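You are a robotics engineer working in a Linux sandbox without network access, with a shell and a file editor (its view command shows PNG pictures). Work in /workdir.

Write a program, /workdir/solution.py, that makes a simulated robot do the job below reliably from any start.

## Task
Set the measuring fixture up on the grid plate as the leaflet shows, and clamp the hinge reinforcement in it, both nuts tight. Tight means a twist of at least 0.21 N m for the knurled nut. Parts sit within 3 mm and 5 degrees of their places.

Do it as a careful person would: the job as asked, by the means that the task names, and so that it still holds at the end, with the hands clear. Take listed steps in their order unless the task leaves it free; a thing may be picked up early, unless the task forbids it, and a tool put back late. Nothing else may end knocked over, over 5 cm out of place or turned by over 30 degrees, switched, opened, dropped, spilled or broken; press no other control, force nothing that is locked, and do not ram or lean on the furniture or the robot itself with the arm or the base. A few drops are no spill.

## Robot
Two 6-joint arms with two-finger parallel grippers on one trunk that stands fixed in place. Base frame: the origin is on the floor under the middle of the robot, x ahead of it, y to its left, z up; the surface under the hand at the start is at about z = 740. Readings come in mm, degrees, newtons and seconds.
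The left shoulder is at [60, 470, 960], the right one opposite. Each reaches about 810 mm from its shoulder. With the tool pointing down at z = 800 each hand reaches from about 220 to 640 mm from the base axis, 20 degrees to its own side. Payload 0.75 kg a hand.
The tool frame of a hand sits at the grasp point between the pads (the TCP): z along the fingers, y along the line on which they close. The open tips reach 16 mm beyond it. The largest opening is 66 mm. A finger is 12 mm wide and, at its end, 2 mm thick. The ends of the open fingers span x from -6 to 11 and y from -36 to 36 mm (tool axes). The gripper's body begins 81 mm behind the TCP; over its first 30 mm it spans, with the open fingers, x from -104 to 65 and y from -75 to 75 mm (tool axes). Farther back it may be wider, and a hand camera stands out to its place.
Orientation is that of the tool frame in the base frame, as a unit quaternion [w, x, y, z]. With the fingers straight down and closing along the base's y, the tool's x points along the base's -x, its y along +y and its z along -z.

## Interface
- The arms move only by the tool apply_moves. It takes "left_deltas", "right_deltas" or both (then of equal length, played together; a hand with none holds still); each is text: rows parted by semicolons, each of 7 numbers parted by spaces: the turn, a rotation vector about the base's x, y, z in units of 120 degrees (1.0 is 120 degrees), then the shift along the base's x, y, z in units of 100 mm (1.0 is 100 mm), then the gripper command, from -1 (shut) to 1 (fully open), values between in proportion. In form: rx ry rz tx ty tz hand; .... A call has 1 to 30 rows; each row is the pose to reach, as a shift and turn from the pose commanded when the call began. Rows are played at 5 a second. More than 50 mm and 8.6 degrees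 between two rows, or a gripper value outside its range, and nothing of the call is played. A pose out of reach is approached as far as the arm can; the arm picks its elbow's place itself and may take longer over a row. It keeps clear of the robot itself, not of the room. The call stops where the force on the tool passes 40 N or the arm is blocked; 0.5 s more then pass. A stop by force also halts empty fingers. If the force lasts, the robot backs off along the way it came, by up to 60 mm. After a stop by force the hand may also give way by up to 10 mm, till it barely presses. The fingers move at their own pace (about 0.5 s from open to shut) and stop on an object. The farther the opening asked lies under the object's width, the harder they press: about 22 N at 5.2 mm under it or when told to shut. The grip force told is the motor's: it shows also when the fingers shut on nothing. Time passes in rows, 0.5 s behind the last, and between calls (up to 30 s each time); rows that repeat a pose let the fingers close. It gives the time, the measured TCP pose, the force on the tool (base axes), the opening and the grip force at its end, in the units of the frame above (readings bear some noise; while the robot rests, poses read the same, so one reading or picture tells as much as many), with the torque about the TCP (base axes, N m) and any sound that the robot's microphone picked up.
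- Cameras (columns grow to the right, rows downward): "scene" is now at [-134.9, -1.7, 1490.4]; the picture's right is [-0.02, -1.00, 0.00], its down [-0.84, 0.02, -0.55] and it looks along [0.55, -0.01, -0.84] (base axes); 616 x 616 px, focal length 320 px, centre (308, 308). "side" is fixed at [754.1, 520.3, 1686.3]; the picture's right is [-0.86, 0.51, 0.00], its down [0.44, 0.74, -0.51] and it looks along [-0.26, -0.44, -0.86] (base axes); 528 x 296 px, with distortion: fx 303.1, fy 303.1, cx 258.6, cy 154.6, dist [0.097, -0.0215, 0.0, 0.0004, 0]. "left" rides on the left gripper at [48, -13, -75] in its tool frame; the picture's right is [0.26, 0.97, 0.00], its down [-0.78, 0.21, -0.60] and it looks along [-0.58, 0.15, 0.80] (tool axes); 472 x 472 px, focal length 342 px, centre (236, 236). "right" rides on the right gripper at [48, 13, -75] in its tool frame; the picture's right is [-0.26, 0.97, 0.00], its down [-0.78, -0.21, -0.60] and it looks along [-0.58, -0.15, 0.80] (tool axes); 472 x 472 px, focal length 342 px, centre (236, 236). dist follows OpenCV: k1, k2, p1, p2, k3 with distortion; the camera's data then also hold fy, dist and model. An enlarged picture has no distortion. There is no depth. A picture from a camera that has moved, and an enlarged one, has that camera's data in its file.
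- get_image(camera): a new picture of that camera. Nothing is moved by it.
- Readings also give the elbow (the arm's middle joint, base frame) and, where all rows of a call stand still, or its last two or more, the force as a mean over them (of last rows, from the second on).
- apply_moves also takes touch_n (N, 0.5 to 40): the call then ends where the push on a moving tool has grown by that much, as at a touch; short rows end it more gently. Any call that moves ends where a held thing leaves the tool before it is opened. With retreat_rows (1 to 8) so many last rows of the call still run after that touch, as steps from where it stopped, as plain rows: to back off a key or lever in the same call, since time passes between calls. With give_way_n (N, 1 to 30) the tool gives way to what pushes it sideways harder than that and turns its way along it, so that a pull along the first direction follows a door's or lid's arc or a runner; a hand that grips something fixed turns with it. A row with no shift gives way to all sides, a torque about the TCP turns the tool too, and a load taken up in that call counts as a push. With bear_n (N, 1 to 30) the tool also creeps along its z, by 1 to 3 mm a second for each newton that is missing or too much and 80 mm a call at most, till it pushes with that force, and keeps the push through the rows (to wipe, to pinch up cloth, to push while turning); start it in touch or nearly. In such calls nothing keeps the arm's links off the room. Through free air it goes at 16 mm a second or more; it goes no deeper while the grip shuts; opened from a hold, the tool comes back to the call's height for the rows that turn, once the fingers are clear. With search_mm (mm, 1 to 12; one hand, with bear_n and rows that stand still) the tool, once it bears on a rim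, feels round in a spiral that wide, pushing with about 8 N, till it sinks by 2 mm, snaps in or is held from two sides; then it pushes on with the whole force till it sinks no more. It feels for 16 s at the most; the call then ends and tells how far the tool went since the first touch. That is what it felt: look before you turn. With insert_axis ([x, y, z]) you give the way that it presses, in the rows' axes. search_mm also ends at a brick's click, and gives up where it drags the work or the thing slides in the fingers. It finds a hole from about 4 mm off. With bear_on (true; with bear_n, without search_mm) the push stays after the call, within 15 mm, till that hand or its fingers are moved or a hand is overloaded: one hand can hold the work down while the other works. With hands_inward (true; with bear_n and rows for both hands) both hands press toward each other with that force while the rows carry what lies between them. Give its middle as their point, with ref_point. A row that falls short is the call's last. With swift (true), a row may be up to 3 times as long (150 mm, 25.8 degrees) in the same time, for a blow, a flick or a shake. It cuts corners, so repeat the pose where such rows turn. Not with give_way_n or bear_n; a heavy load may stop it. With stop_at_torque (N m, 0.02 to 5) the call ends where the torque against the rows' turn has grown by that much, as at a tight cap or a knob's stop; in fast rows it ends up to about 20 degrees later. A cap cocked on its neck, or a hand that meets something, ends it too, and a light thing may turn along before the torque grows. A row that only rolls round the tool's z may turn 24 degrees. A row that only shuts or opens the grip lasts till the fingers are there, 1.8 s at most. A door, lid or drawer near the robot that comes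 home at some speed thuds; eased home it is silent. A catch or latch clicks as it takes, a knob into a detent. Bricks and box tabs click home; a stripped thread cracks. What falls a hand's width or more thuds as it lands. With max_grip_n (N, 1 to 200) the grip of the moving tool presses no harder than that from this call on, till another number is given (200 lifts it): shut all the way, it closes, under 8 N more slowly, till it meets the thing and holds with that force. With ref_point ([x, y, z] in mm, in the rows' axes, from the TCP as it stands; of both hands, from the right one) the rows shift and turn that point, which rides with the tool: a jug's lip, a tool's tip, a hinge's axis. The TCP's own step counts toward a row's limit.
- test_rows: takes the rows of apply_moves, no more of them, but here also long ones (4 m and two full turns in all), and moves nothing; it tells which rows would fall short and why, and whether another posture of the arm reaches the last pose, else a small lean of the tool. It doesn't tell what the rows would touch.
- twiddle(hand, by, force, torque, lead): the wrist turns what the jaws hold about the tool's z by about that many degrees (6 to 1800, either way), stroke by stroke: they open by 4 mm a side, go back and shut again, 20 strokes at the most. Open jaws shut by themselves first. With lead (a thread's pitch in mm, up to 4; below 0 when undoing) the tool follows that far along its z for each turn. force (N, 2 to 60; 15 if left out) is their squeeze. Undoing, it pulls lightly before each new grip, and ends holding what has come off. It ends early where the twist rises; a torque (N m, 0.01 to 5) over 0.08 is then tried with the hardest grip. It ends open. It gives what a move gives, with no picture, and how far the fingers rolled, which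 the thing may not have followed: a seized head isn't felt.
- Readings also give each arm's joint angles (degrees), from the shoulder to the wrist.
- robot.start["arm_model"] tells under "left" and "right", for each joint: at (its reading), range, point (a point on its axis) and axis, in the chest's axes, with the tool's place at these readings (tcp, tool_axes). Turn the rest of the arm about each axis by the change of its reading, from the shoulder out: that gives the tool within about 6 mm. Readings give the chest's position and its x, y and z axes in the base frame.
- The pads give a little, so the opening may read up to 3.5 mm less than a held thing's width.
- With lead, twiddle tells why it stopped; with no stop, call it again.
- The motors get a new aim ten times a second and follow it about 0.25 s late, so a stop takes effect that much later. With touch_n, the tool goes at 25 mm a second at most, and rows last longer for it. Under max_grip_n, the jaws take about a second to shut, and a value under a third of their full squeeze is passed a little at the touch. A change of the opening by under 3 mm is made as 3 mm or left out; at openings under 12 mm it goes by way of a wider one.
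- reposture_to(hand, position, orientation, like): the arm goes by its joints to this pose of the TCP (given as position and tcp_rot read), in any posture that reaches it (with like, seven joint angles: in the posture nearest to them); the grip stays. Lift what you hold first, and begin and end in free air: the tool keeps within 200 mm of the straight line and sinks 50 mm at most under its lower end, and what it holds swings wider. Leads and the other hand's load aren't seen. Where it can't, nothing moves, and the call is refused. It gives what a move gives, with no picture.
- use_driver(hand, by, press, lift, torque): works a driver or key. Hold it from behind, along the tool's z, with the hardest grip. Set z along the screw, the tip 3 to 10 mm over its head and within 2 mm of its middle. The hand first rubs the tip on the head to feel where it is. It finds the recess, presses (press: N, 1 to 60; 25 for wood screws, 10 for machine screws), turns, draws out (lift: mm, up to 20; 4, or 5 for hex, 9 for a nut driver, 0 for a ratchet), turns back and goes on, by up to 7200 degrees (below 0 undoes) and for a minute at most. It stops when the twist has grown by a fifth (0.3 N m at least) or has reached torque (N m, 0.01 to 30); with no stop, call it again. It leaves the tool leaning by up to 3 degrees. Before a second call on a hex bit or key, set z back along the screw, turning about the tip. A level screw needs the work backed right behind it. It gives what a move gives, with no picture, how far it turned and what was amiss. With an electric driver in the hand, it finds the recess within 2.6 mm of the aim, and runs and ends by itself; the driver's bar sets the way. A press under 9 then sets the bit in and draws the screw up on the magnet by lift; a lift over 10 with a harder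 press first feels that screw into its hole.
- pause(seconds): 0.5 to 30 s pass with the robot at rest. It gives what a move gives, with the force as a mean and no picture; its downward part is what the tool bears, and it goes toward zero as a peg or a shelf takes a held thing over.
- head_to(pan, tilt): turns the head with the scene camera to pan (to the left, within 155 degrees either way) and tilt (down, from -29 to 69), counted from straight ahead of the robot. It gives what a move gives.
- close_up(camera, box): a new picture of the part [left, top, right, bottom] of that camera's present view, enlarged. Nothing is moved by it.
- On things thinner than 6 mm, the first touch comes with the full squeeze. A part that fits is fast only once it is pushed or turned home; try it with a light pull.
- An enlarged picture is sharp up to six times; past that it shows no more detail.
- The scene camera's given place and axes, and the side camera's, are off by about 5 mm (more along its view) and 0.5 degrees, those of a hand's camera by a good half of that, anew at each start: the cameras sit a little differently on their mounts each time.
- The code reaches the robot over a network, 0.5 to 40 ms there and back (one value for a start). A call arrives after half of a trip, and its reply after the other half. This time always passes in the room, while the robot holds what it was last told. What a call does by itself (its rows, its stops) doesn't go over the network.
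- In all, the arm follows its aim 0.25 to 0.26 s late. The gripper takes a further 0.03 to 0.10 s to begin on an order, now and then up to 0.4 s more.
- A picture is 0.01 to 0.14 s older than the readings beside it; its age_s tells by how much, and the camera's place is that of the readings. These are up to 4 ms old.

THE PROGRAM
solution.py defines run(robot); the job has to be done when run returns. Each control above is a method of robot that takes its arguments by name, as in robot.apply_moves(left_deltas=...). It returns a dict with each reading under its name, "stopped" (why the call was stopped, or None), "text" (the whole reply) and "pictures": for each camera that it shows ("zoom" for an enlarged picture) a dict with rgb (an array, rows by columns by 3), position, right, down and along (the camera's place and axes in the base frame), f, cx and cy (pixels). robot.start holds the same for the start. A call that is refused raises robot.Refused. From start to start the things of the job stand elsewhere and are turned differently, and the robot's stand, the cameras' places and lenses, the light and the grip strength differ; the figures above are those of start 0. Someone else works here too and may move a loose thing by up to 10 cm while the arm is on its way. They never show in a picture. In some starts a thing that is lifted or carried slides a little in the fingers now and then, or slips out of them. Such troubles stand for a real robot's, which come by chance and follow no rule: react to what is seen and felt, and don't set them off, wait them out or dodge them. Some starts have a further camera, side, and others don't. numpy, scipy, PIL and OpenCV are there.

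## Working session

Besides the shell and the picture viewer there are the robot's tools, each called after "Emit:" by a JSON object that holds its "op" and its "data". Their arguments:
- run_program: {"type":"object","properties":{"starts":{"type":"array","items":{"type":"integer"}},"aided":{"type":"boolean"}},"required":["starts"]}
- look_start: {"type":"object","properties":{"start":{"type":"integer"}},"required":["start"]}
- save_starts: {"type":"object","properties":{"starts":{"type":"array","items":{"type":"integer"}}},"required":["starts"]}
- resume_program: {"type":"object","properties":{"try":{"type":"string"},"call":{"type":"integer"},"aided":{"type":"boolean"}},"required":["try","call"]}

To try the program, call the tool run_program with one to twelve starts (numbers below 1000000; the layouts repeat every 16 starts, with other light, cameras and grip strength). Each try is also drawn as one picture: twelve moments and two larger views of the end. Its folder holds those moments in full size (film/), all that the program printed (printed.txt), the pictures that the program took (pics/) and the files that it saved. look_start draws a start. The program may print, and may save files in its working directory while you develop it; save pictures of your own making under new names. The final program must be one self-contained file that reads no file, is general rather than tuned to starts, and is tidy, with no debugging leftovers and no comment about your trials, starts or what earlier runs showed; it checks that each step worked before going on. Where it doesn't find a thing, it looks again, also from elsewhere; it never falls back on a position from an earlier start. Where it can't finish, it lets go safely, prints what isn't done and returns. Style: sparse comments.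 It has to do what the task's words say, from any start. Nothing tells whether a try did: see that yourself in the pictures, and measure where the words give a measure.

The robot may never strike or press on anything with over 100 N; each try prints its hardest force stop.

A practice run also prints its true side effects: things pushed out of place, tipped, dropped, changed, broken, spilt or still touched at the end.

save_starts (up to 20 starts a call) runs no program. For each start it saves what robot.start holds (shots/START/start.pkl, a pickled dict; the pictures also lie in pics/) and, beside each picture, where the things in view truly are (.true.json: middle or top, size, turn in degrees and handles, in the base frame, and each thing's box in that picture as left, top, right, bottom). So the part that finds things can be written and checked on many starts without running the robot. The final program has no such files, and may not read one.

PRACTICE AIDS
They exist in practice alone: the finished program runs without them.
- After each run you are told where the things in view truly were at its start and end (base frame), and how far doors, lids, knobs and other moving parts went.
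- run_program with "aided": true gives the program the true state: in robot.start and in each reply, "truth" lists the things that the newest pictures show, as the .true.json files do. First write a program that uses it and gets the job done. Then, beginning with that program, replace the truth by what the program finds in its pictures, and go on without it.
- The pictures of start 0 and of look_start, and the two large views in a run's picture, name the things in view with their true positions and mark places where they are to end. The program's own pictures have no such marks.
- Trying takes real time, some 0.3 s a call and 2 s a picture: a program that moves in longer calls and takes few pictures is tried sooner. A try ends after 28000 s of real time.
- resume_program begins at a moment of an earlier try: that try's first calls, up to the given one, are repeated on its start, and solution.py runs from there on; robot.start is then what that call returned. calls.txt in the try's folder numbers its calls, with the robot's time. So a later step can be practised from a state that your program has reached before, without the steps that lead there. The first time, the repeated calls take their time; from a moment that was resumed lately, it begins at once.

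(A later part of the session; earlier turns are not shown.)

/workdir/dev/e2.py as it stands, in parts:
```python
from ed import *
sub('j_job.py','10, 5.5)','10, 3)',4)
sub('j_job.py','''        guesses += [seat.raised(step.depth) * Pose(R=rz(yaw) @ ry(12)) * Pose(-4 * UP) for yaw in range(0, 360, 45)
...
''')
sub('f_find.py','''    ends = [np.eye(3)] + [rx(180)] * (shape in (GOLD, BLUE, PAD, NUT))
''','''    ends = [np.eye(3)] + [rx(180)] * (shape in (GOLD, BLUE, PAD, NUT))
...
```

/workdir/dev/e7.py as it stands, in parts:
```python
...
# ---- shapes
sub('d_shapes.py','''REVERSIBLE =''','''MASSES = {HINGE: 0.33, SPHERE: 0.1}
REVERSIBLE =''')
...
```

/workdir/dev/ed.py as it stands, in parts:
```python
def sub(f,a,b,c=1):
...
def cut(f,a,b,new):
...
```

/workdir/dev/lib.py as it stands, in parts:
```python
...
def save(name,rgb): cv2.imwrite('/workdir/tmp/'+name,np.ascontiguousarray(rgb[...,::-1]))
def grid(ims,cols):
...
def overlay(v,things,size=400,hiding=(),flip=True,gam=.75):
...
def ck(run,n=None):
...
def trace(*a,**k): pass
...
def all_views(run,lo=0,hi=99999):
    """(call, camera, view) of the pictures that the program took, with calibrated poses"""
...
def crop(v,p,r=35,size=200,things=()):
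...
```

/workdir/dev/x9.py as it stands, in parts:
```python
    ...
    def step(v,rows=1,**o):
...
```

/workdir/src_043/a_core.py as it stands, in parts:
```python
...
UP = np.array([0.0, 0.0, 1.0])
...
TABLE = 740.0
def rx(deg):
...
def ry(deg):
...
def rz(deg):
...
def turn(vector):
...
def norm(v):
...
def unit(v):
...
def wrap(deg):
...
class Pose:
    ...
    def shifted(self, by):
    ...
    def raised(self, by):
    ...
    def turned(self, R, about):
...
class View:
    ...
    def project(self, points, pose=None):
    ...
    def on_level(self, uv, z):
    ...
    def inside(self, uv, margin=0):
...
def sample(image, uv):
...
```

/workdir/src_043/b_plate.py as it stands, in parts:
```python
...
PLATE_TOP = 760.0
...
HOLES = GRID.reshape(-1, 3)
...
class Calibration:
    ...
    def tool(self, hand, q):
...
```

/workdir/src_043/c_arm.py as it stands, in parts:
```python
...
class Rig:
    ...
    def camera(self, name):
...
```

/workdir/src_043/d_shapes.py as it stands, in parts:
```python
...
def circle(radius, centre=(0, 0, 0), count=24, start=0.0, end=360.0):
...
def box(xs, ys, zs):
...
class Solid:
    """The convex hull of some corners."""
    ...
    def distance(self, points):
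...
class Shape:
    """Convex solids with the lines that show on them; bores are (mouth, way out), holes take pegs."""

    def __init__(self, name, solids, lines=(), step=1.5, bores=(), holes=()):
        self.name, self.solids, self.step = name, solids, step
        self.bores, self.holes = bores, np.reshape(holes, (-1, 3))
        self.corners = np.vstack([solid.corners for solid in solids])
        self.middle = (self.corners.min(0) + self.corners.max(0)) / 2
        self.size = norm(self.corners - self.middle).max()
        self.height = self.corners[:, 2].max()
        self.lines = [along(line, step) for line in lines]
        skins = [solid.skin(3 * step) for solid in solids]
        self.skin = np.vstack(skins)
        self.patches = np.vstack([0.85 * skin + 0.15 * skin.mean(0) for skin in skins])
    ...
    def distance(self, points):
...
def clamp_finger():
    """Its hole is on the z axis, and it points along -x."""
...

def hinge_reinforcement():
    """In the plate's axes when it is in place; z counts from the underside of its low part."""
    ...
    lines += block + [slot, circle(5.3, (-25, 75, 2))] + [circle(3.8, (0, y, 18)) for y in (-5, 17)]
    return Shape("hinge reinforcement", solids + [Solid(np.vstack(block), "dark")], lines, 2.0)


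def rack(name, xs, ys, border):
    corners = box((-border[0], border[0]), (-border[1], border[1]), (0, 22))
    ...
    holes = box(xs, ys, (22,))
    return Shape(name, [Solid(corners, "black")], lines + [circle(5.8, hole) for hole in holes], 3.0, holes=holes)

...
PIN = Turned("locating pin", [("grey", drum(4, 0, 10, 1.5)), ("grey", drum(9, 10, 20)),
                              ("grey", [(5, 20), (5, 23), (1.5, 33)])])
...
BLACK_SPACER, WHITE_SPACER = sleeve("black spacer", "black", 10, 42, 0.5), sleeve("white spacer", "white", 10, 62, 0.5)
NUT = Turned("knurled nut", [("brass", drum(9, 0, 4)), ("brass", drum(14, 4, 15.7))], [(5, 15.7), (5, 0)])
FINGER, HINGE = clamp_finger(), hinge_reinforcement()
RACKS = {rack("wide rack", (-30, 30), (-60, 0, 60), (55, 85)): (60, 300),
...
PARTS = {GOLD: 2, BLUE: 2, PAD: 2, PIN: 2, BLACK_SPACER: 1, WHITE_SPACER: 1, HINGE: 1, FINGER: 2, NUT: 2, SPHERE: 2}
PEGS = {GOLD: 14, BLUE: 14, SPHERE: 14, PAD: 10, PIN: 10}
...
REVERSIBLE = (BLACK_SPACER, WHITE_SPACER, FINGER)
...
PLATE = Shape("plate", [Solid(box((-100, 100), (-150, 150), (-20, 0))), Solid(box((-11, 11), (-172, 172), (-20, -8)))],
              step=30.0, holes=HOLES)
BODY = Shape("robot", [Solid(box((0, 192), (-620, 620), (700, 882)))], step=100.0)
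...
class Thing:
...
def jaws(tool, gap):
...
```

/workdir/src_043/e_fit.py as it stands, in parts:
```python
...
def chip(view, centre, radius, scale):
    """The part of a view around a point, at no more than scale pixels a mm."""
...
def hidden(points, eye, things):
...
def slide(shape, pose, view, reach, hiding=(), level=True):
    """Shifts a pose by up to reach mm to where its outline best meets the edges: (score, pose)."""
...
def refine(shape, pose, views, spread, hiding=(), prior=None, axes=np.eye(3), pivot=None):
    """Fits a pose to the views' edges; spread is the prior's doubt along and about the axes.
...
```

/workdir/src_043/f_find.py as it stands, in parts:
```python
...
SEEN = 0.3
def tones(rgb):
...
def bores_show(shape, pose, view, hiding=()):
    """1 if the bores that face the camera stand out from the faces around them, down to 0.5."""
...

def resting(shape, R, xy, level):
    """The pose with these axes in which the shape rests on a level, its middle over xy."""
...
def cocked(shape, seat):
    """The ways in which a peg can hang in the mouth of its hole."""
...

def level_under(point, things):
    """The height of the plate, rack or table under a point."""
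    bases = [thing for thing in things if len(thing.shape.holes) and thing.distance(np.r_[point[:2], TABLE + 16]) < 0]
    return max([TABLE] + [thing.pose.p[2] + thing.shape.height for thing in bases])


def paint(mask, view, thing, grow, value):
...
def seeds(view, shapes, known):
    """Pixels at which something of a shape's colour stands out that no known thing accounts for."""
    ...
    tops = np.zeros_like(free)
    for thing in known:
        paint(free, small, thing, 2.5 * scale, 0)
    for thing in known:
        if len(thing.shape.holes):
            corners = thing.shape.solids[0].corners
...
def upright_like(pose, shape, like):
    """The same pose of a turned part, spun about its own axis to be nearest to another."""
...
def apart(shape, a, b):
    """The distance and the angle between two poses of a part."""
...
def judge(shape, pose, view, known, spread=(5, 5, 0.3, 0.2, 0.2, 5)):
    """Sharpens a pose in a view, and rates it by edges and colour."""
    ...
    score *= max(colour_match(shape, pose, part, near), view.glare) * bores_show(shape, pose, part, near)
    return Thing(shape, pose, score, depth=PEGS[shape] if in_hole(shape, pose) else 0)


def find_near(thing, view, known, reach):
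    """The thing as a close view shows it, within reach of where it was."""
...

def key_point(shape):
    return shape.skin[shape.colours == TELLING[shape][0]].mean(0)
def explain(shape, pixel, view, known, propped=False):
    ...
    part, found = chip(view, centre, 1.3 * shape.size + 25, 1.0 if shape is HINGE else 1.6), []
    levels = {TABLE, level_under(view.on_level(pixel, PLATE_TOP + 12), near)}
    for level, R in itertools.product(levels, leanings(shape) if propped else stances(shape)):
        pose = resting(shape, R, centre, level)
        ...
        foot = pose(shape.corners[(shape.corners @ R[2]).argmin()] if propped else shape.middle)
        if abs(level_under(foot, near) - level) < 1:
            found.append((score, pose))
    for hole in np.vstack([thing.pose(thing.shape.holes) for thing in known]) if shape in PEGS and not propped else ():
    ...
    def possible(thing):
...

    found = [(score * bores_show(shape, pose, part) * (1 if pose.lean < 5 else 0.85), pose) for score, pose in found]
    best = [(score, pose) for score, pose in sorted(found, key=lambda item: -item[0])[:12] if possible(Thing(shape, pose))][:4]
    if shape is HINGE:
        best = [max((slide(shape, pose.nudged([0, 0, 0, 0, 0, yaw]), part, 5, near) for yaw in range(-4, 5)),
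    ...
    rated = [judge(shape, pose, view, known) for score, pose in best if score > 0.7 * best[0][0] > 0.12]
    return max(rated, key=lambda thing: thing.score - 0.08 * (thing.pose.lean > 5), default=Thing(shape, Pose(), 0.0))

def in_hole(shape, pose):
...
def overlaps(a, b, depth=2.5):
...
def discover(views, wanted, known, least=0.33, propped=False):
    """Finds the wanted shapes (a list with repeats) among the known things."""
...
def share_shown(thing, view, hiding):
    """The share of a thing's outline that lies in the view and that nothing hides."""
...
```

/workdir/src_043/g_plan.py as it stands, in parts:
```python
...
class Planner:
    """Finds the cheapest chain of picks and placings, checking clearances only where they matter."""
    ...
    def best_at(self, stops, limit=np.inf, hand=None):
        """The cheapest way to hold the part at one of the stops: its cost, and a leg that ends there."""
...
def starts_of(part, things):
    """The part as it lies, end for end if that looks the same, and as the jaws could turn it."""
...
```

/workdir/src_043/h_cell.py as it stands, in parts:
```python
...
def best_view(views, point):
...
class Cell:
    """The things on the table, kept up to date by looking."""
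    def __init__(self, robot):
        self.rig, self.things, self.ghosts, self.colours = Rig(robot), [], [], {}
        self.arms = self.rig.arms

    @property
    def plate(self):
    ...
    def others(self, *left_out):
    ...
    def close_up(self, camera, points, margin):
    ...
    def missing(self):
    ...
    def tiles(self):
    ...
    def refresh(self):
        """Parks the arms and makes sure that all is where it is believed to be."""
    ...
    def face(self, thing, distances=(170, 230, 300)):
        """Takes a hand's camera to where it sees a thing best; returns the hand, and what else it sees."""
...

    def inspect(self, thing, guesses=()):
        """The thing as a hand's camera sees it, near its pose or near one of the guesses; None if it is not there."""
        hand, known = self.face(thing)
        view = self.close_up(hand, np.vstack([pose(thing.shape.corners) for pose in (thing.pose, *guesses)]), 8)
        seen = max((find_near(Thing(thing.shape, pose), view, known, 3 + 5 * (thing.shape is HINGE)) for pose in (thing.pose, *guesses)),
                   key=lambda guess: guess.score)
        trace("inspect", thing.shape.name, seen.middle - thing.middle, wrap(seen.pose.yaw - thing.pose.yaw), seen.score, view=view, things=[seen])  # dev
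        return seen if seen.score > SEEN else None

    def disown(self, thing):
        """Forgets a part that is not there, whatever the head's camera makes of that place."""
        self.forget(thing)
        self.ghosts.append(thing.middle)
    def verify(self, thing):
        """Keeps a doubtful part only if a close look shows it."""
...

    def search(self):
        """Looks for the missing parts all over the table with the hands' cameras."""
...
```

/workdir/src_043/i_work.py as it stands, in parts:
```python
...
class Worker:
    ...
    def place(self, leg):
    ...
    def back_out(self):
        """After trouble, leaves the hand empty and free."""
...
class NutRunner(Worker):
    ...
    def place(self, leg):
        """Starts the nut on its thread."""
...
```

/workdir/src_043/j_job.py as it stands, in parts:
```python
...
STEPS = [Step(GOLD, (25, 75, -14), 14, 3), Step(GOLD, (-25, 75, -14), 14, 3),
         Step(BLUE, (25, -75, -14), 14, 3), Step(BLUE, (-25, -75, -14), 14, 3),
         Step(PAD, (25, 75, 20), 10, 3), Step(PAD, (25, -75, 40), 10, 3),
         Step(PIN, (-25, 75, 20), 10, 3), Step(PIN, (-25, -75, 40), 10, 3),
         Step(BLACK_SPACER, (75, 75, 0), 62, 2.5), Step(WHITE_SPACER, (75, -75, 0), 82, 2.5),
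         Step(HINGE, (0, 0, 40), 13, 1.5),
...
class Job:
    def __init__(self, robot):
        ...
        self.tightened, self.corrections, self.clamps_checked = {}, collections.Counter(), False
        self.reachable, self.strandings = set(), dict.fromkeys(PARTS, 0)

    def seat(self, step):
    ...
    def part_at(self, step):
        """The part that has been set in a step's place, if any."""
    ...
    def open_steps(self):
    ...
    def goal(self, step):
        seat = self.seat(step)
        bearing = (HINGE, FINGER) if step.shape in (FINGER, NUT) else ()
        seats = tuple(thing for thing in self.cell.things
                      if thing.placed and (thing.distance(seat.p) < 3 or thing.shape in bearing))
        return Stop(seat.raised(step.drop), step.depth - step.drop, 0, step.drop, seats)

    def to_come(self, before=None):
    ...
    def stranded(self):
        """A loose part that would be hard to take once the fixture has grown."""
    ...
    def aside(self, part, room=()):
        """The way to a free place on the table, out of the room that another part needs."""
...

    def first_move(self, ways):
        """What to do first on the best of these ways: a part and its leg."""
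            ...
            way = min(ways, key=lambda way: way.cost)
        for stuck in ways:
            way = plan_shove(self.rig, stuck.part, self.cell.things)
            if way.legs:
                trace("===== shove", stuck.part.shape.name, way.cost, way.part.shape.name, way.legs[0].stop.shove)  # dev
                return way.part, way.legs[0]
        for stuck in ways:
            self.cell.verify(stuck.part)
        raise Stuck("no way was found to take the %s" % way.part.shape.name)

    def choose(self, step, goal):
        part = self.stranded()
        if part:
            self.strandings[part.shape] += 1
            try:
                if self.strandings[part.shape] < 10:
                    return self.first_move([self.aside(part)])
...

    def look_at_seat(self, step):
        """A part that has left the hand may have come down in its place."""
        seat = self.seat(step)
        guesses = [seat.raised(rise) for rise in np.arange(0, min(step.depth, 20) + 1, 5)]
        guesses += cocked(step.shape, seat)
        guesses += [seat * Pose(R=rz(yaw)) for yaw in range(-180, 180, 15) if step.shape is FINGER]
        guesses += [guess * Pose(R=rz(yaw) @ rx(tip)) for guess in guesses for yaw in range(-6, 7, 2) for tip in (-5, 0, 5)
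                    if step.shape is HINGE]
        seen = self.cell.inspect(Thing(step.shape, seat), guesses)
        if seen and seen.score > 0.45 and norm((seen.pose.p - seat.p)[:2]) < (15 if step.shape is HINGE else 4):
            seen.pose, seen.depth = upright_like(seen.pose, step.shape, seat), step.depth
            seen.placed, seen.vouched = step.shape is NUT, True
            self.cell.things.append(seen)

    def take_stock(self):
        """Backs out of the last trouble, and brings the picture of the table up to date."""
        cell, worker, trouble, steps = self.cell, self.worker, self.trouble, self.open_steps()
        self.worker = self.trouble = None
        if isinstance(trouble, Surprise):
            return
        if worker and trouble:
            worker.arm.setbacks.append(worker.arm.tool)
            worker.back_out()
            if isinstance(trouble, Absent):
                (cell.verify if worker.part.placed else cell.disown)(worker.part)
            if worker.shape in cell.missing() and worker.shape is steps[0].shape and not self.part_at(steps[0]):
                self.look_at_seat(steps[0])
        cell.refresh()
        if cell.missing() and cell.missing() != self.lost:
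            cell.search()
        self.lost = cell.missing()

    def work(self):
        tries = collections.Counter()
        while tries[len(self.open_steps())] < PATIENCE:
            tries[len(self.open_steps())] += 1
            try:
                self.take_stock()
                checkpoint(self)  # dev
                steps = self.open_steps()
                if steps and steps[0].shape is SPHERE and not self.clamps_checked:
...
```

```bash
cd /workdir/dev && cat ed.py && grep -n "level_under" ../src/*.py | cut -c1-120 && cat > e8.py <<'EOF'
from ed import *
sub('d_shapes.py','''bores are (mouth, way out), holes take pegs."""

    def __init__(self, name, solids, lines=(), step=1.5, bores=(), holes=()):
        self.name, self.solids, self.step = name, solids, step''','''bores are (mouth, way out), holes take pegs, tops bear parts."""

    def __init__(self, name, solids, lines=(), step=1.5, bores=(), holes=(), tops=()):
        self.name, self.solids, self.step, self.tops = name, solids, step, tops''')
sub('d_shapes.py','''[Solid(np.vstack(block), "dark")], lines, 2.0)''','''[Solid(np.vstack(block), "dark")], lines, 2.0, tops=(2, 22))''')
sub('d_shapes.py','''for hole in holes], 3.0, holes=holes)''','''for hole in holes], 3.0, holes=holes, tops=(22,))''')
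sub('d_shapes.py','''step=30.0, holes=HOLES)''','''step=30.0, holes=HOLES, tops=(0,))''')
sub('f_find.py','''def level_under(point, things):
    """The height of the plate, rack or table under a point."""
    bases = [thing for thing in things if len(thing.shape.holes) and thing.distance(np.r_[point[:2], TABLE + 16]) < 0]
    return max([TABLE] + [thing.pose.p[2] + thing.shape.height for thing in bases])
''','''def levels_at(point, things):
    """The heights of the flat tops on which a part could rest at this place, the lowest first."""
    tops = [(thing.pose.p[2] + top, thing) for thing in things for top in thing.shape.tops]
    tops = [(top, thing) for top, thing in tops if thing.distance(np.r_[point[:2], top - 1]) < 0]
    return [TABLE] * all(thing.shape is HINGE for _, thing in tops) + sorted(top for top, _ in tops)
''')
sub('f_find.py','''    for thing in known:
        if not len(thing.shape.holes):
            paint(tops, small, thing, 2.5 * scale, 0)
''','''    for thing in sorted(known, key=lambda thing: thing.shape is not HINGE):
        if not len(thing.shape.holes):
            paint(tops, small, thing, 2.5 * scale, int(thing.shape is HINGE and thing.placed))
''')
sub('f_find.py','''    levels = {TABLE, level_under(view.on_level(pixel, PLATE_TOP + 12), near)}
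''','''    levels = {TABLE} | {level for z in (12, 50, 70) for level in levels_at(view.on_level(pixel, PLATE_TOP + z), near)
                        if abs(level + 10 - PLATE_TOP - z) < 10}
''')
sub('f_find.py','''        if abs(level_under(foot, near) - level) < 1:
''','''        if level in levels_at(foot, near):
''')
sub('f_find.py','''    found = [(score * bores_show(shape, pose, part) * (1 if pose.lean < 5 else 0.85), pose) for score, pose in found]
    best = [(score, pose) for score, pose in sorted(found, key=lambda item: -item[0])[:12] if possible(Thing(shape, pose))][:4]
''','''    def whole(pose):
        return min(share_shown(Thing(shape, pose), view, near) / 0.7, 1) ** 0.4

    found = [(score * bores_show(shape, pose, part) * (1 if pose.lean < 5 else 0.85), pose) for score, pose in found]
    found = [(score * whole(pose), pose) for score, pose in sorted(found, key=lambda item: -item[0])[:30]]
    best = [(score, pose) for score, pose in sorted(found, key=lambda item: -item[0])[:12] if possible(Thing(shape, pose))][:4]
''')
sub('f_find.py','''key=lambda thing: thing.score - 0.08 * (thing.pose.lean > 5), default''','''key=lambda thing: thing.score * whole(thing.pose) - 0.08 * (thing.pose.lean > 5), default''')
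EOF
python3 e8.py; python3 w4.py 043_start53 332 346 387 "614,-54,768" PAD; ls *.py | xargs grep -l "discover(" | tr '\n' ' '
```

```text
def sub(f,a,b,c=1):
    f='/workdir/src/'+f; s=open(f).read(); assert a in s,(f,a); open(f,'w').write(s.replace(a,b,c))
def cut(f,a,b,new):
    f='/workdir/src/'+f; s=open(f).read(); i=s.index(a); j=s.index(b,i) if b else len(s); open(f,'w').write(s[:i]+new+s[j:])
../src/f_find.py:100:def level_under(point, things):
../src/f_find.py:200:    levels = {TABLE, level_under(view.on_level(pixel, PLATE_TOP + 12), near)}
../src/f_find.py:206:        if abs(level_under(foot, near) - level) < 1:
../src/h_cell.py:228:                hand, known = self.face(Thing(NUT, Pose([*spot[:2], level_under(spot, self.things)]
['rest pad']
334 right seeds [(array([606., -49., 768.]), 0.44)]
   explain False [607.63 -49.81 767.02] 58 0.82
   explain True [607.53 -49.89 767.12] 58 0.82
337 scene seeds [(array([608., -49., 768.]), 0.43)]
   explain False [606.83 -50.41 767.68] 58 0.73
   explain True [626.55 -51.67 748.28] 54 0.83
344 scene seeds [(array([607., -49., 768.]), 0.52)]
   explain False [606.78 -50.48 767.5 ] 59 0.72
   explain True [606.5  -50.36 767.98] 56 0.76
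e7.py s1.py 
```

```bash
cd /workdir/dev && cat > e9.py <<'EOF'
from ed import *
sub('f_find.py','''    levels = {TABLE} | {level for z in (12, 50, 70) for level in levels_at(view.on_level(pixel, PLATE_TOP + z), near)
                        if abs(level + 10 - PLATE_TOP - z) < 10}
''','''    tops = [thing.pose.p[2] + top for thing in near for top in thing.shape.tops]
    levels = {TABLE} | {top for top in tops if top in levels_at(view.on_level(pixel, top + 12), near)}
''')
cut('h_cell.py','    def inspect(self','    def disown','''    def inspect(self, thing, guesses=(), reach=3):
        """The thing as a hand's camera sees it, near its pose or near one of the guesses; None if it is not there."""
        shape, poses = thing.shape, [thing.pose, *guesses]
        hand, known = self.face(thing, (170, 230, 300) if reach < 20 else (300, 360))
        view = self.close_up(hand, np.vstack([pose(shape.corners) for pose in poses]), reach + 5)
        if shape is HINGE:
            part = chip(view, thing.middle, shape.size + reach, 1.0)
            slid = sorted((slide(shape, pose, part, reach + 5, known) for pose in poses), key=lambda item: -item[0])
            poses = [refine(shape, pose, [part], (5, 5, 5, 4, 4, 4), known)[0] for _, pose in slid[:6]]
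        seen = max((find_near(Thing(shape, pose), view, known, 3) for pose in poses), key=lambda guess: guess.score)
        trace("inspect", shape.name, seen.middle - thing.middle, wrap(seen.pose.yaw - thing.pose.yaw), seen.score, view=view, things=[seen])  # dev
        return seen if seen.score > SEEN else None

''')
cut('h_cell.py','    def search(self',None,'''    def look_around(self, spot):
        """Takes in the missing parts that a hand's camera sees at a spot; returns that view and where else some may lie."""
        hand, known = self.face(Thing(NUT, Pose(spot - 8 * UP)), (230, 300, 360))
        views, hints = [self.close_up(hand, spot, margin) for margin in (1000, 45)], []
        for view, propped in itertools.product(views[::-1], (False, True)):
            for rough in discover([view], self.missing(), known, 0.2, propped):
                seen = find_near(rough, self.close_up(hand, rough.pose(rough.shape.corners), 10), known, 5)
                trace("searched", propped, seen.shape.name, seen.middle, seen.pose.lean, rough.score, seen.score, view=view, things=[seen])  # dev
                if seen.score > 0.45 and sum(norm(seen.middle - ghost) < 6 for ghost in self.ghosts) < 2:
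                    self.things.append(Thing(seen.shape, seen.pose if propped else rough.pose, depth=seen.depth, vouched=True))
                    known.append(self.things[-1])
                elif norm(rough.middle - spot) > 30:
                    hints.append(rough.middle)
        return views[0], known, hints

    def search(self, near):
        """Looks for the missing parts with the hands' cameras: where something shows, near a place, and behind things."""
        spots = np.array([[x, y, levels_at((x, y), self.things)[0] + 8] for x in range(220, 861, 20) for y in range(-660, 661, 20)])
        odds = (np.min([thing.distance(spots) for thing in self.things], axis=0) > 3) * np.exp(-norm(spots - near) / 170)
        odds *= 1 + 6 * hidden(spots, self.rig.camera("scene").p, self.things + [Thing(BODY, Pose())])
        hints = [view.on_level(pixel, PLATE_TOP) for view in self.tiles() for _, pixel, _ in seeds(view, set(self.missing()), self.things)]
        hints, close = sorted(hints, key=lambda hint: norm(hint - near))[:4], np.exp(-(norm(spots[:, None] - spots) / 45) ** 2)
        for _ in range(14):
            if not self.missing():
                break
            hints = [hint for hint in hints if sum(norm(hint - spot) < 20 for spot in self.looked_at) < 2]
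            left = odds * 0.15 ** self.covered
            spot = hints.pop(0) if hints else spots[np.argmax(left * (close @ left))]
            trace("look around", spot, len(hints))  # dev
            self.looked_at.append(spot)
            self.covered = self.covered + (norm(spots - spot) < 30)
            with contextlib.suppress(Trouble):
                view, known, more = self.look_around(spot)
                hints += more
                self.covered += view.inside(view.project(spots), 30) & ~hidden(spots, view.pose.p, known) & (norm(spots - view.pose.p) < 450)
        if not self.missing():
            self.looked_at, self.covered = [], 0
''')
sub('h_cell.py','''        self.arms = self.rig.arms

''','''        self.arms, self.looked_at, self.covered = self.rig.arms, [], 0

''')
cut('j_job.py','    def look_at_seat','    def work(self)','''    def look_at_seat(self, step):
        """A part that has left the hand may have come down in or over its place."""
        seat, reach = self.seat(step), 50 if step.shape is HINGE else 3
        guesses = [seat.raised(rise) for rise in np.arange(0, min(step.depth, 20) + 1, 5)] + cocked(step.shape, seat)
        guesses += [seat * Pose(R=rz(yaw)) for yaw in range(-180, 180, 15) if step.shape is FINGER]
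        if step.shape is HINGE:
            guesses = [seat.raised(rise) * Pose(R=rz(yaw) @ tip) for rise in (-10, 0, 10) for yaw in range(-24, 25, 3)
                       for tip in (rx(-6), rx(0), rx(6), ry(-20), ry(-10), ry(10), ry(20))]
        seen = self.cell.inspect(Thing(step.shape, seat), guesses, reach)
        if seen and seen.score > 0.42 and norm((seen.pose.p - seat.p)[:2]) < 1.4 * reach:
            seen.pose, seen.depth = upright_like(seen.pose, step.shape, seat), step.depth
            seen.placed, seen.vouched = step.shape is NUT, True
            self.cell.things.append(seen)

    def look_at_seats(self):
        """Looks for each newly missing part at its next place."""
        empty = [step for step in self.open_steps() if not self.part_at(step)]
        for shape in dict.fromkeys(self.cell.missing()):
            if self.cell.missing().count(shape) > self.lost.count(shape):
                self.look_at_seat(next(step for step in empty if step.shape is shape))

    def take_stock(self):
        """Backs out of the last trouble, and brings the picture of the table up to date."""
        cell, worker, trouble = self.cell, self.worker, self.trouble
        self.worker = self.trouble = None
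        if isinstance(trouble, Surprise):
            return
        if worker and trouble:
            self.mishap = worker.arm.tool.p
            worker.arm.setbacks.append(worker.arm.tool)
            worker.back_out()
            if isinstance(trouble, Absent):
                (cell.verify if worker.part.placed else cell.disown)(worker.part)
            if norm(self.mishap - cell.plate.p) < 200:
                self.look_at_seats()
        cell.refresh()
        self.look_at_seats()
        if cell.missing() and cell.missing() != self.lost:
            cell.search(self.mishap)
        self.lost = cell.missing()

''')
sub('j_job.py','''        self.reachable, self.strandings = set(), dict.fromkeys(PARTS, 0)
''','''        self.reachable, self.strandings, self.mishap = set(), dict.fromkeys(PARTS, 0), np.array([530, 0, TABLE])
''')
sub('j_job.py','''    def first_move(self, ways):''','''    def stack(self, thing):
        """A part of the fixture, and those that are set over it."""
        parts, stack = [part for part in map(self.part_at, STEPS) if part], [thing]
        for part in parts[parts.index(thing) + 1:]:
            stack += [part] * any(overlaps(Thing(below.shape, below.pose.raised(6)), part) for below in stack)
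        return stack

    def hindrance(self, part):
        """What has to come off the fixture first, for a hand to get at a loose part."""
        parts = [thing for thing in map(self.part_at, STEPS) if thing]
        near = sorted((thing for thing in parts if thing.distance(part.middle) < 70), key=lambda thing: thing.distance(part.middle))
        stacks = [set(self.stack(thing)) for thing in near[:5]]
        for removed in sorted(stacks + [a | b for a, b in itertools.combinations(stacks, 2) if not (a <= b or b <= a)], key=len):
            things = self.cell.others(*removed)
            if all(thing.shape is not NUT for thing in removed) and Planner(self.rig, part, things).best_at(starts_of(part, things), 16)[1]:
                return max(removed, key=parts.index)
        return None

    def first_move(self, ways):''')
sub('j_job.py','''        for stuck in ways:
            self.cell.verify(stuck.part)
''','''        for stuck in ways:
            self.cell.verify(stuck.part)
            hindrance = self.hindrance(stuck.part) if stuck.part.vouched else None
            if hindrance:
                trace("===== hindrance", stuck.part.shape.name, hindrance.shape.name, hindrance.middle)  # dev
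                hindrance.placed = False
                self.reachable.discard(stuck.part)
                return self.first_move([self.aside(hindrance)])
''')
sub('j_job.py','''    def choose(self, step, goal):
        part = self.stranded()
''','''    def choose(self, step, goal):
        for part in self.cell.things:
            if part.shape is HINGE and part.loose and part.depth:
                return self.first_move([self.aside(part)])
        part = self.stranded()
''')
EOF
python3 e9.py; cat s1.py
```

```text
from lib import *
import time
out={}
for L in (map(int,sys.argv[1:]) if sys.argv[1:] else LAY):
    cal,S,H,T=survey_data(L); t0=time.time()
    g=plate_tone(S['plate2'][0],cal.plate)
    for k in S:
        for v in S[k]: v.grey=g; v.table=table_tone(S["plate2"][0],cal.plate)
    known=[Thing(PLATE,cal.plate,placed=True)]+[Thing(STUD,cal.plate*Pose(p),placed=True) for p in STUDS.values()]
    known.append(locate(LEAFLET,cal.plate*Pose([190,0,-20]),S['scene'][0],160,np.arange(-12,13,1.)))
    for sh,xy in RACKS.items():
        p=cal.plate*Pose([*xy,-20]); v=max(S['tile'],key=lambda v:min(*v.project(p.p),*(v.size-v.project(p.p))))
        known.append(locate(sh,p,S['scene'][0],120,range(-30,31,3))); known[-1]=(locate(sh,known[-1].pose,v,10,range(-3,4,1)))
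    F=discover(S['tile'],[s for s,n in PARTS.items() for _ in range(n)],known)
    print(L,'%.1fs'%(time.time()-t0),len(F),[round(float(k.score),2) for k in known[3:]],'low',[(f.shape.name,round(float(f.score),2)) for f in sorted(F,key=lambda f:f.score)[:2]],end=' ')
    for t in T:
        c=[f for f in F if f.shape is kind(t['name'])]
        f=min(c,key=lambda f:norm(f.middle-t['centre'])) if c else None
        if f is None or norm(f.middle-t['centre'])>18 or abs(f.pose.lean-t['tilt'])>12 or (f.shape in(FINGER,HINGE) and abs(wrap(f.pose.yaw-90-t['yaw']))>4): print('\n   BAD',t['name'],t['centre'],t['tilt'],t['yaw'],f and (f.middle,round(f.pose.lean),round(f.pose.yaw),f.score),end='')
    print(); out[L]=[(k.shape.name,k.pose.p,k.pose.R,k.placed) for k in known+F]
if not sys.argv[1:]: pickle.dump(out,open('/workdir/tmp/layouts.pkl','wb'))
```

```bash
cd /workdir/dev && nproc && (for L in "0 1 2" "4 7 9" "10 11 12" "13 14 15"; do python3 s1.py $L > ../tmp/s1_${L// /_}.txt 2>&1 & done; wait; cat ../tmp/s1_*.txt | cut -c1-170) && cat > w5.py <<'EOF'
from lib import *
import time
job=ck('043_start47',562); cell=job.cell; cell.things=[t for t in cell.things if t.shape is not HINGE]
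for n,cam,v in all_views('043_start47',594,625):
    if n not in (595,621): continue
    Cell.face=lambda s,t,d=0:(cam,s.others(t)+jaws(v.tool,v.gap)); Cell.close_up=lambda s,*a:v
    trace=lambda *a,**k:print(*a); t0=time.time(); job.look_at_seat(STEPS[10]); print(time.time()-t0, cell.things[-1].shape.name, cell.things[-1].pose.lean); cell.things=[t for t in cell.things if t.shape is not HINGE]
EOF
python3 w5.py
```

```text
2
Traceback (most recent call last):
  File "/workdir/dev/s1.py", line 14, in <module>
    F=discover(S['tile'],[s for s,n in PARTS.items() for _ in range(n)],known)
  File "all_src", line 1289, in discover
  File "all_src", line 1267, in explain
  File "all_src", line 1217, in judge
  File "all_src", line 1085, in colour_match
AttributeError: 'View' object has no attribute 'shade'. Did you mean: 'scale'?
Traceback (most recent call last):
  File "/workdir/dev/s1.py", line 14, in <module>
    F=discover(S['tile'],[s for s,n in PARTS.items() for _ in range(n)],known)
  File "all_src", line 1289, in discover
  File "all_src", line 1267, in explain
  File "all_src", line 1217, in judge
  File "all_src", line 1085, in colour_match
AttributeError: 'View' object has no attribute 'shade'. Did you mean: 'scale'?
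Traceback (most recent call last):
  File "/workdir/dev/s1.py", line 14, in <module>
    F=discover(S['tile'],[s for s,n in PARTS.items() for _ in range(n)],known)
  File "all_src", line 1289, in discover
  File "all_src", line 1267, in explain
  File "all_src", line 1217, in judge
  File "all_src", line 1085, in colour_match
AttributeError: 'View' object has no attribute 'shade'. Did you mean: 'scale'?
Traceback (most recent call last):
  File "/workdir/dev/s1.py", line 14, in <module>
    F=discover(S['tile'],[s for s,n in PARTS.items() for _ in range(n)],known)
  File "all_src", line 1289, in discover
  File "all_src", line 1267, in explain
  File "all_src", line 1217, in judge
  File "all_src", line 1085, in colour_match
AttributeError: 'View' object has no attribute 'shade'. Did you mean: 'scale'?
7.363940954208374 locating pin 0.0
6.816409349441528 locating pin 0.0
```

```bash
cd /workdir/dev && cat > s4.py <<'EOF'
"""survey regression against the first checkpoint of runs"""
from lib import *
import time
for run in sys.argv[1:]:
    n=min(int(f.split('ck')[-1][:-4]) for f in glob.glob('/workdir/runs/%s/ck*.pkl'%run)); cell=ck(run,n).cell
    fn=int([l for l in open('/workdir/runs/%s/trace.txt'%run) if ' found ' in l][0].split()[0])
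    tiles=[v for _,_,v in all_views(run,fn-7,fn)]; known=[t for t in cell.things if t.shape not in PARTS]; t0=time.time()
    F=discover(tiles,[s for s,n in PARTS.items() for _ in range(n)],known); print(run[-2:],len(F),'%.0fs'%(time.time()-t0),end='; ')
    for t in cell.things:
        if t.shape in PARTS:
            c=[apart(t.shape,f.pose,t.pose) for f in F if f.shape is t.shape]
            if not c or min(c)[0]>1.5 or (min(c)[1]>5 and not(t.shape in REVERSIBLE)): print('\n  DIFF',t.shape.name,t.middle,round(t.pose.lean),np.round(min(c),1) if c else None,end='; ')
EOF
sed -i 's/^    trace=lambda/    import lib; lib.trace=lambda/' w5.py; python3 w5.py; (python3 s4.py 043_start4{4,5,6,7,8,9} 041_start4{0,1} > ../tmp/s4a.txt 2>&1 & python3 s4.py 043_start5{0,1,2,3,4,5} 041_start4{2,3} > ../tmp/s4b.txt 2>&1; wait; cat ../tmp/s4?.txt)
```

```text
inspect hinge reinforcement [ 18.22 -28.74  10.35] -0.05108047614189104 0.2983502289993627
6.527116775512695 locating pin 0.0
inspect hinge reinforcement [ 17.92 -29.35  12.24] -0.14793786940160203 0.28546691953545655
6.67103123664856 locating pin 0.0
44 17 17s; 45 17 9s; 46 17 8s; 47 17 8s; 48 17 12s; 49 17 6s; 40 17 7s; 
  DIFF locating pin [415.89 187.84 756.5 ] 0 [30.7 59.4]; 41 17 7s; 50 17 5s; 51 17 13s; 52 17 7s; 53 17 7s; 54 17 15s; 55 17 21s; 42 17 5s; 43 17 15s; 
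```

```bash
cd /workdir/dev && cat > w6.py <<'EOF'
from lib import *
import lib
ims=[]
job=ck('043_start47',562); cell=job.cell; cell.things=[t for t in cell.things if t.shape is not HINGE]
n,cam,v=all_views('043_start47',595,595)[0]
Cell.face=lambda s,t,d=0:(cam,s.others(t)+jaws(v.tool,v.gap)); Cell.close_up=lambda s,*a:v
lib.trace=lambda *a,**k:ims.append(overlay(v,k['things'],480,flip=v.pose.R[2,1]>0)); job.look_at_seat(STEPS[10])
seat=job.seat(STEPS[10]); known=cell.things+jaws(v.tool,v.gap)
for kn in (known,jaws(v.tool,v.gap)):
    t=find_near(Thing(HINGE,seat.shifted([18,-21,0])*Pose(R=rz(-1))),v,kn,5); print(t.pose.p-seat.p,t.score,t.pose.lean)
ims.append(overlay(v,[t],480,known,flip=v.pose.R[2,1]>0))
run='041_start40'; n=min(int(f.split('ck')[-1][:-4]) for f in glob.glob('/workdir/runs/%s/ck*.pkl'%run)); cell=ck(run,n).cell
fn=int([l for l in open('/workdir/runs/%s/trace.txt'%run) if ' found ' in l][0].split()[0])
tiles=[v for _,_,v in all_views(run,fn-7,fn)]; known=[t for t in cell.things if t.shape not in PARTS]
F=discover(tiles,[s for s,n in PARTS.items() for _ in range(n)],known); p=np.array([416,188,756.])
print([(f.shape.name,f.middle,f.score) for f in F if f.shape is PIN],[(f.middle,f.score) for f in cell.things if f.shape is PIN])
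ims.append(crop(best_view(tiles,p),p,60,480,[f for f in F if norm(f.middle-p)<70]))
save('a.png',grid(ims,3))
EOF
python3 w6.py
```

```text
[ 18.28 -21.44  -0.76] 0.32155443004731754 0.05372244216838327
[ 19.83 -21.56   0.51] 0.3408197389100276 0.8090738159302913
[('locating pin', array([368.29,  74.82, 756.5 ]), np.float64(0.7670087817658012)), ('locating pin', array([442.06, 195.14, 770.89]), np.float64(0.44641587003514205))] [(array([368.29,  74.82, 756.5 ]), np.float64(0.7670087817658012)), (array([415.89, 187.84, 756.5 ]), 1.0)]
```

View /workdir/tmp/a.png

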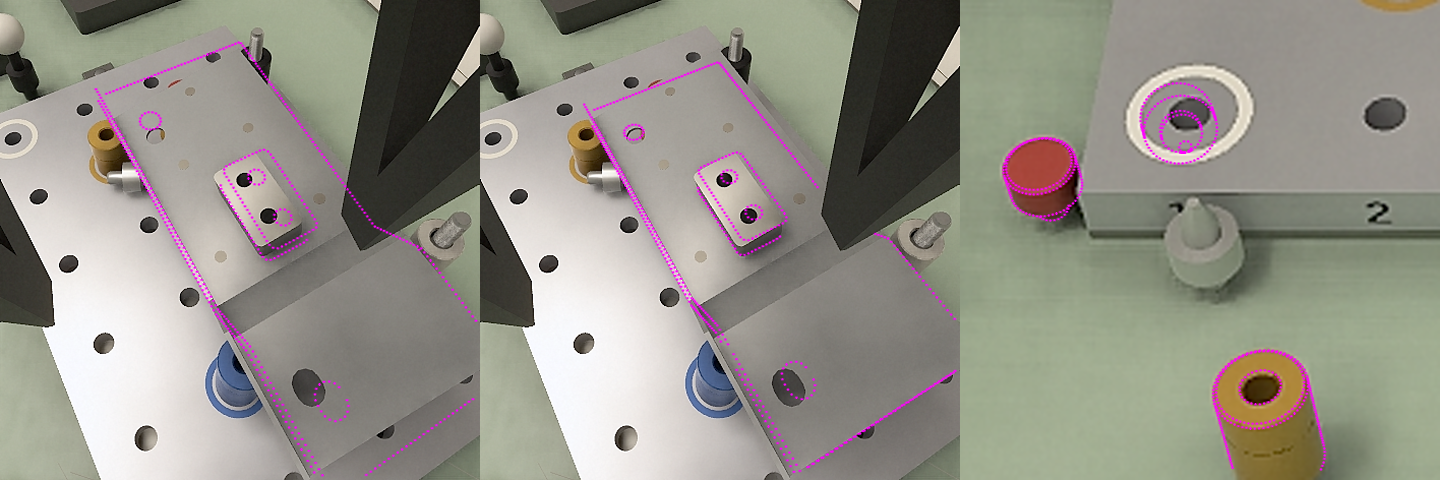

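```bash
cd /workdir/dev && cat > e10.py <<'EOF'
from ed import *
cut('d_shapes.py','def hinge_reinforcement','def rack(','''def hinge_block():
    rims = [np.vstack([circle(3, (9 * a, 6 + 19 * b, z), 3, start, start + 90)
                       for a, b, start in ((1, 1, 0), (-1, 1, 90), (-1, -1, 180), (1, -1, 270))] + [[[12, 25, z]]])
            for z in (2, 18)]
    return [Solid(np.vstack(rims), "dark")], rims + [circle(3.8, (0, y, 18)) for y in (-5, 17)]


def hinge_reinforcement():
    """In the plate's axes when it is in place; z counts from the underside of its low part."""
    bends, (block, block_lines) = [(100, 0), (-25, 0), (-45, 20), (-100, 20)], hinge_block()
    solids = [Solid([(x, y, z + dz) for x in xs for y, z in pair for dz in (0, top)])
              for pair in zip(bends, bends[1:]) for xs, top in (((-43, 43), 2), ((-43, -41), 10))]
    lines = [np.array([(x, y, z + dz) for y, z in bends], float) for x, dz in ((43, 0), (43, 2), (-43, 0), (-43, 10))]
    lines += [np.array([(-43, y, z + dz), (43, y, z + dz)], float) for y, z in bends[::3] for dz in (0, 2)]
    slot = np.vstack([circle(5.3, (-25, -73.5, 22), 12, 0, 180), circle(5.3, (-25, -76.5, 22), 12, 180, 360)])
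    lines += block_lines + [slot, circle(5.3, (-25, 75, 2))]
    return Shape("hinge reinforcement", solids + block, lines, 2.0, tops=(2, 22))


''')
sub('d_shapes.py','''FINGER, HINGE = clamp_finger(), hinge_reinforcement()''','''FINGER, HINGE, BLOCK = clamp_finger(), hinge_reinforcement(), Shape("block", *hinge_block())''')
sub('f_find.py','''def resting(''','''def holes_show(thing, view, known):
    """Whether a hole of the plate shows where a light thing would hide it."""
    for plate in (other for other in known if other.shape is PLATE and thing.shape in (PIN, WHITE_SPACER)):
        holes = plate.pose(HOLES)
        for hole in holes[hidden(holes, view.pose.p, [Thing(thing.shape, thing.pose, placed=True)])]:
            inner, outer = (tones(sample(view.rgb, view.project(circle(r, hole))[None]))[0, :, 2] for r in (2, 8))
            if np.percentile(outer, 15) - np.percentile(inner, 70) > 0.3:
                return True
    return False


def resting(''')
sub('f_find.py','''    return Thing(shape, pose, score, depth=PEGS[shape] if in_hole(shape, pose) else 0)
''','''    score *= 0.3 if holes_show(Thing(shape, pose), part, near) else 1
    return Thing(shape, pose, score, depth=PEGS[shape] if in_hole(shape, pose) else 0)
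''')
sub('f_find.py','''def key_point(''','''def find_hinge(near, view, known, reach):
    """The hinge reinforcement however it has come down within reach of a pose; its block shows best."""
    part = chip(view, near(HINGE.middle), HINGE.size + reach, 1.3)

    def best(shape, poses, reach, count):
        slid = sorted((slide(shape, pose, part, reach, known) for pose in poses), key=lambda item: -item[0])
        return [pose for _, pose in slid[:count]]

    rough = best(BLOCK, [near * Pose(R=rz(yaw) @ ry(tip)) for yaw in range(-42, 43, 6) for tip in (-15, 0, 15)], reach, 1)[0]
    pivot, poses = rough(BLOCK.middle), [rough]
    for step in (5, 2.5, 1.2):
        turns = [turn(vector) for vector in box(*[(-step, 0, step)] * 3)]
        poses = best(HINGE, [pose.turned(R, pivot).shifted(depth * step * unit(pivot - view.pose.p))
                             for pose in poses for R in turns for depth in (-2, 0, 2)], 1, 3)
    seen = [judge(HINGE, refine(HINGE, pose, [part], (3, 3, 3, 2, 2, 2), known)[0], view, known) for pose in poses]
    return max(seen, key=lambda thing: thing.score)


def key_point(''')
cut('h_cell.py','    def inspect(self','    def disown','''    def inspect(self, thing, guesses=()):
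        """The thing as a hand's camera sees it, near its pose or near one of the guesses; None if it is not there."""
        shape, poses = thing.shape, [thing.pose, *guesses]
        hand, known = self.face(thing, (260, 330) if shape is HINGE else (170, 230, 300))
        view = self.close_up(hand, np.vstack([pose(shape.corners) for pose in poses]), 40 if shape is HINGE else 8)
        seen = [find_near(Thing(shape, pose), view, known, 3) for pose in poses]
        seen += [find_hinge(thing.pose, view, known, 60)] if shape is HINGE and seen[0].score < 0.45 else []
        seen = max(seen, key=lambda guess: guess.score)
        trace("inspect", shape.name, seen.middle - thing.middle, wrap(seen.pose.yaw - thing.pose.yaw), seen.pose.lean, seen.score, view=view, things=[seen])  # dev
        return seen if seen.score > SEEN else None

''')
cut('j_job.py','        seat, reach = self.seat(step), 50','            seen.pose, seen.depth = upright','''        seat = self.seat(step)
        guesses = [seat.raised(rise) for rise in range(5, min(step.depth, 20) + 1, 5)] + cocked(step.shape, seat)
        guesses += [seat * Pose(R=rz(yaw)) for yaw in range(-180, 180, 15) if step.shape is FINGER]
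        seen = self.cell.inspect(Thing(step.shape, seat), guesses)
        if seen and (step.shape is HINGE or (seen.score > 0.45 and norm((seen.pose.p - seat.p)[:2]) < 4)):
''')
EOF
python3 e10.py; python3 w5.py;  python3 w6.py
```

```text
inspect hinge reinforcement [ 17.8  -21.48  -0.15] -1.125605726119943 11.808009236835288 0.672925693918894
10.24508261680603 hinge reinforcement 11.808009236835288
inspect hinge reinforcement [ 17.78 -21.5   -0.02] -1.1373493094075968 11.778772760138988 0.6880275163744057
9.644955158233643 hinge reinforcement 11.778772760138988
[ 20.28 -21.35  -0.67] 0.4402781219081947 0.2983681360324588
[ 19.83 -21.56   0.51] 0.3408197389100266 0.8090738159302913
[('locating pin', array([368.29,  74.82, 756.5 ]), np.float64(0.7670087817658012))] [(array([368.29,  74.82, 756.5 ]), np.float64(0.7670087817658012)), (array([415.89, 187.84, 756.5 ]), 1.0)]
```

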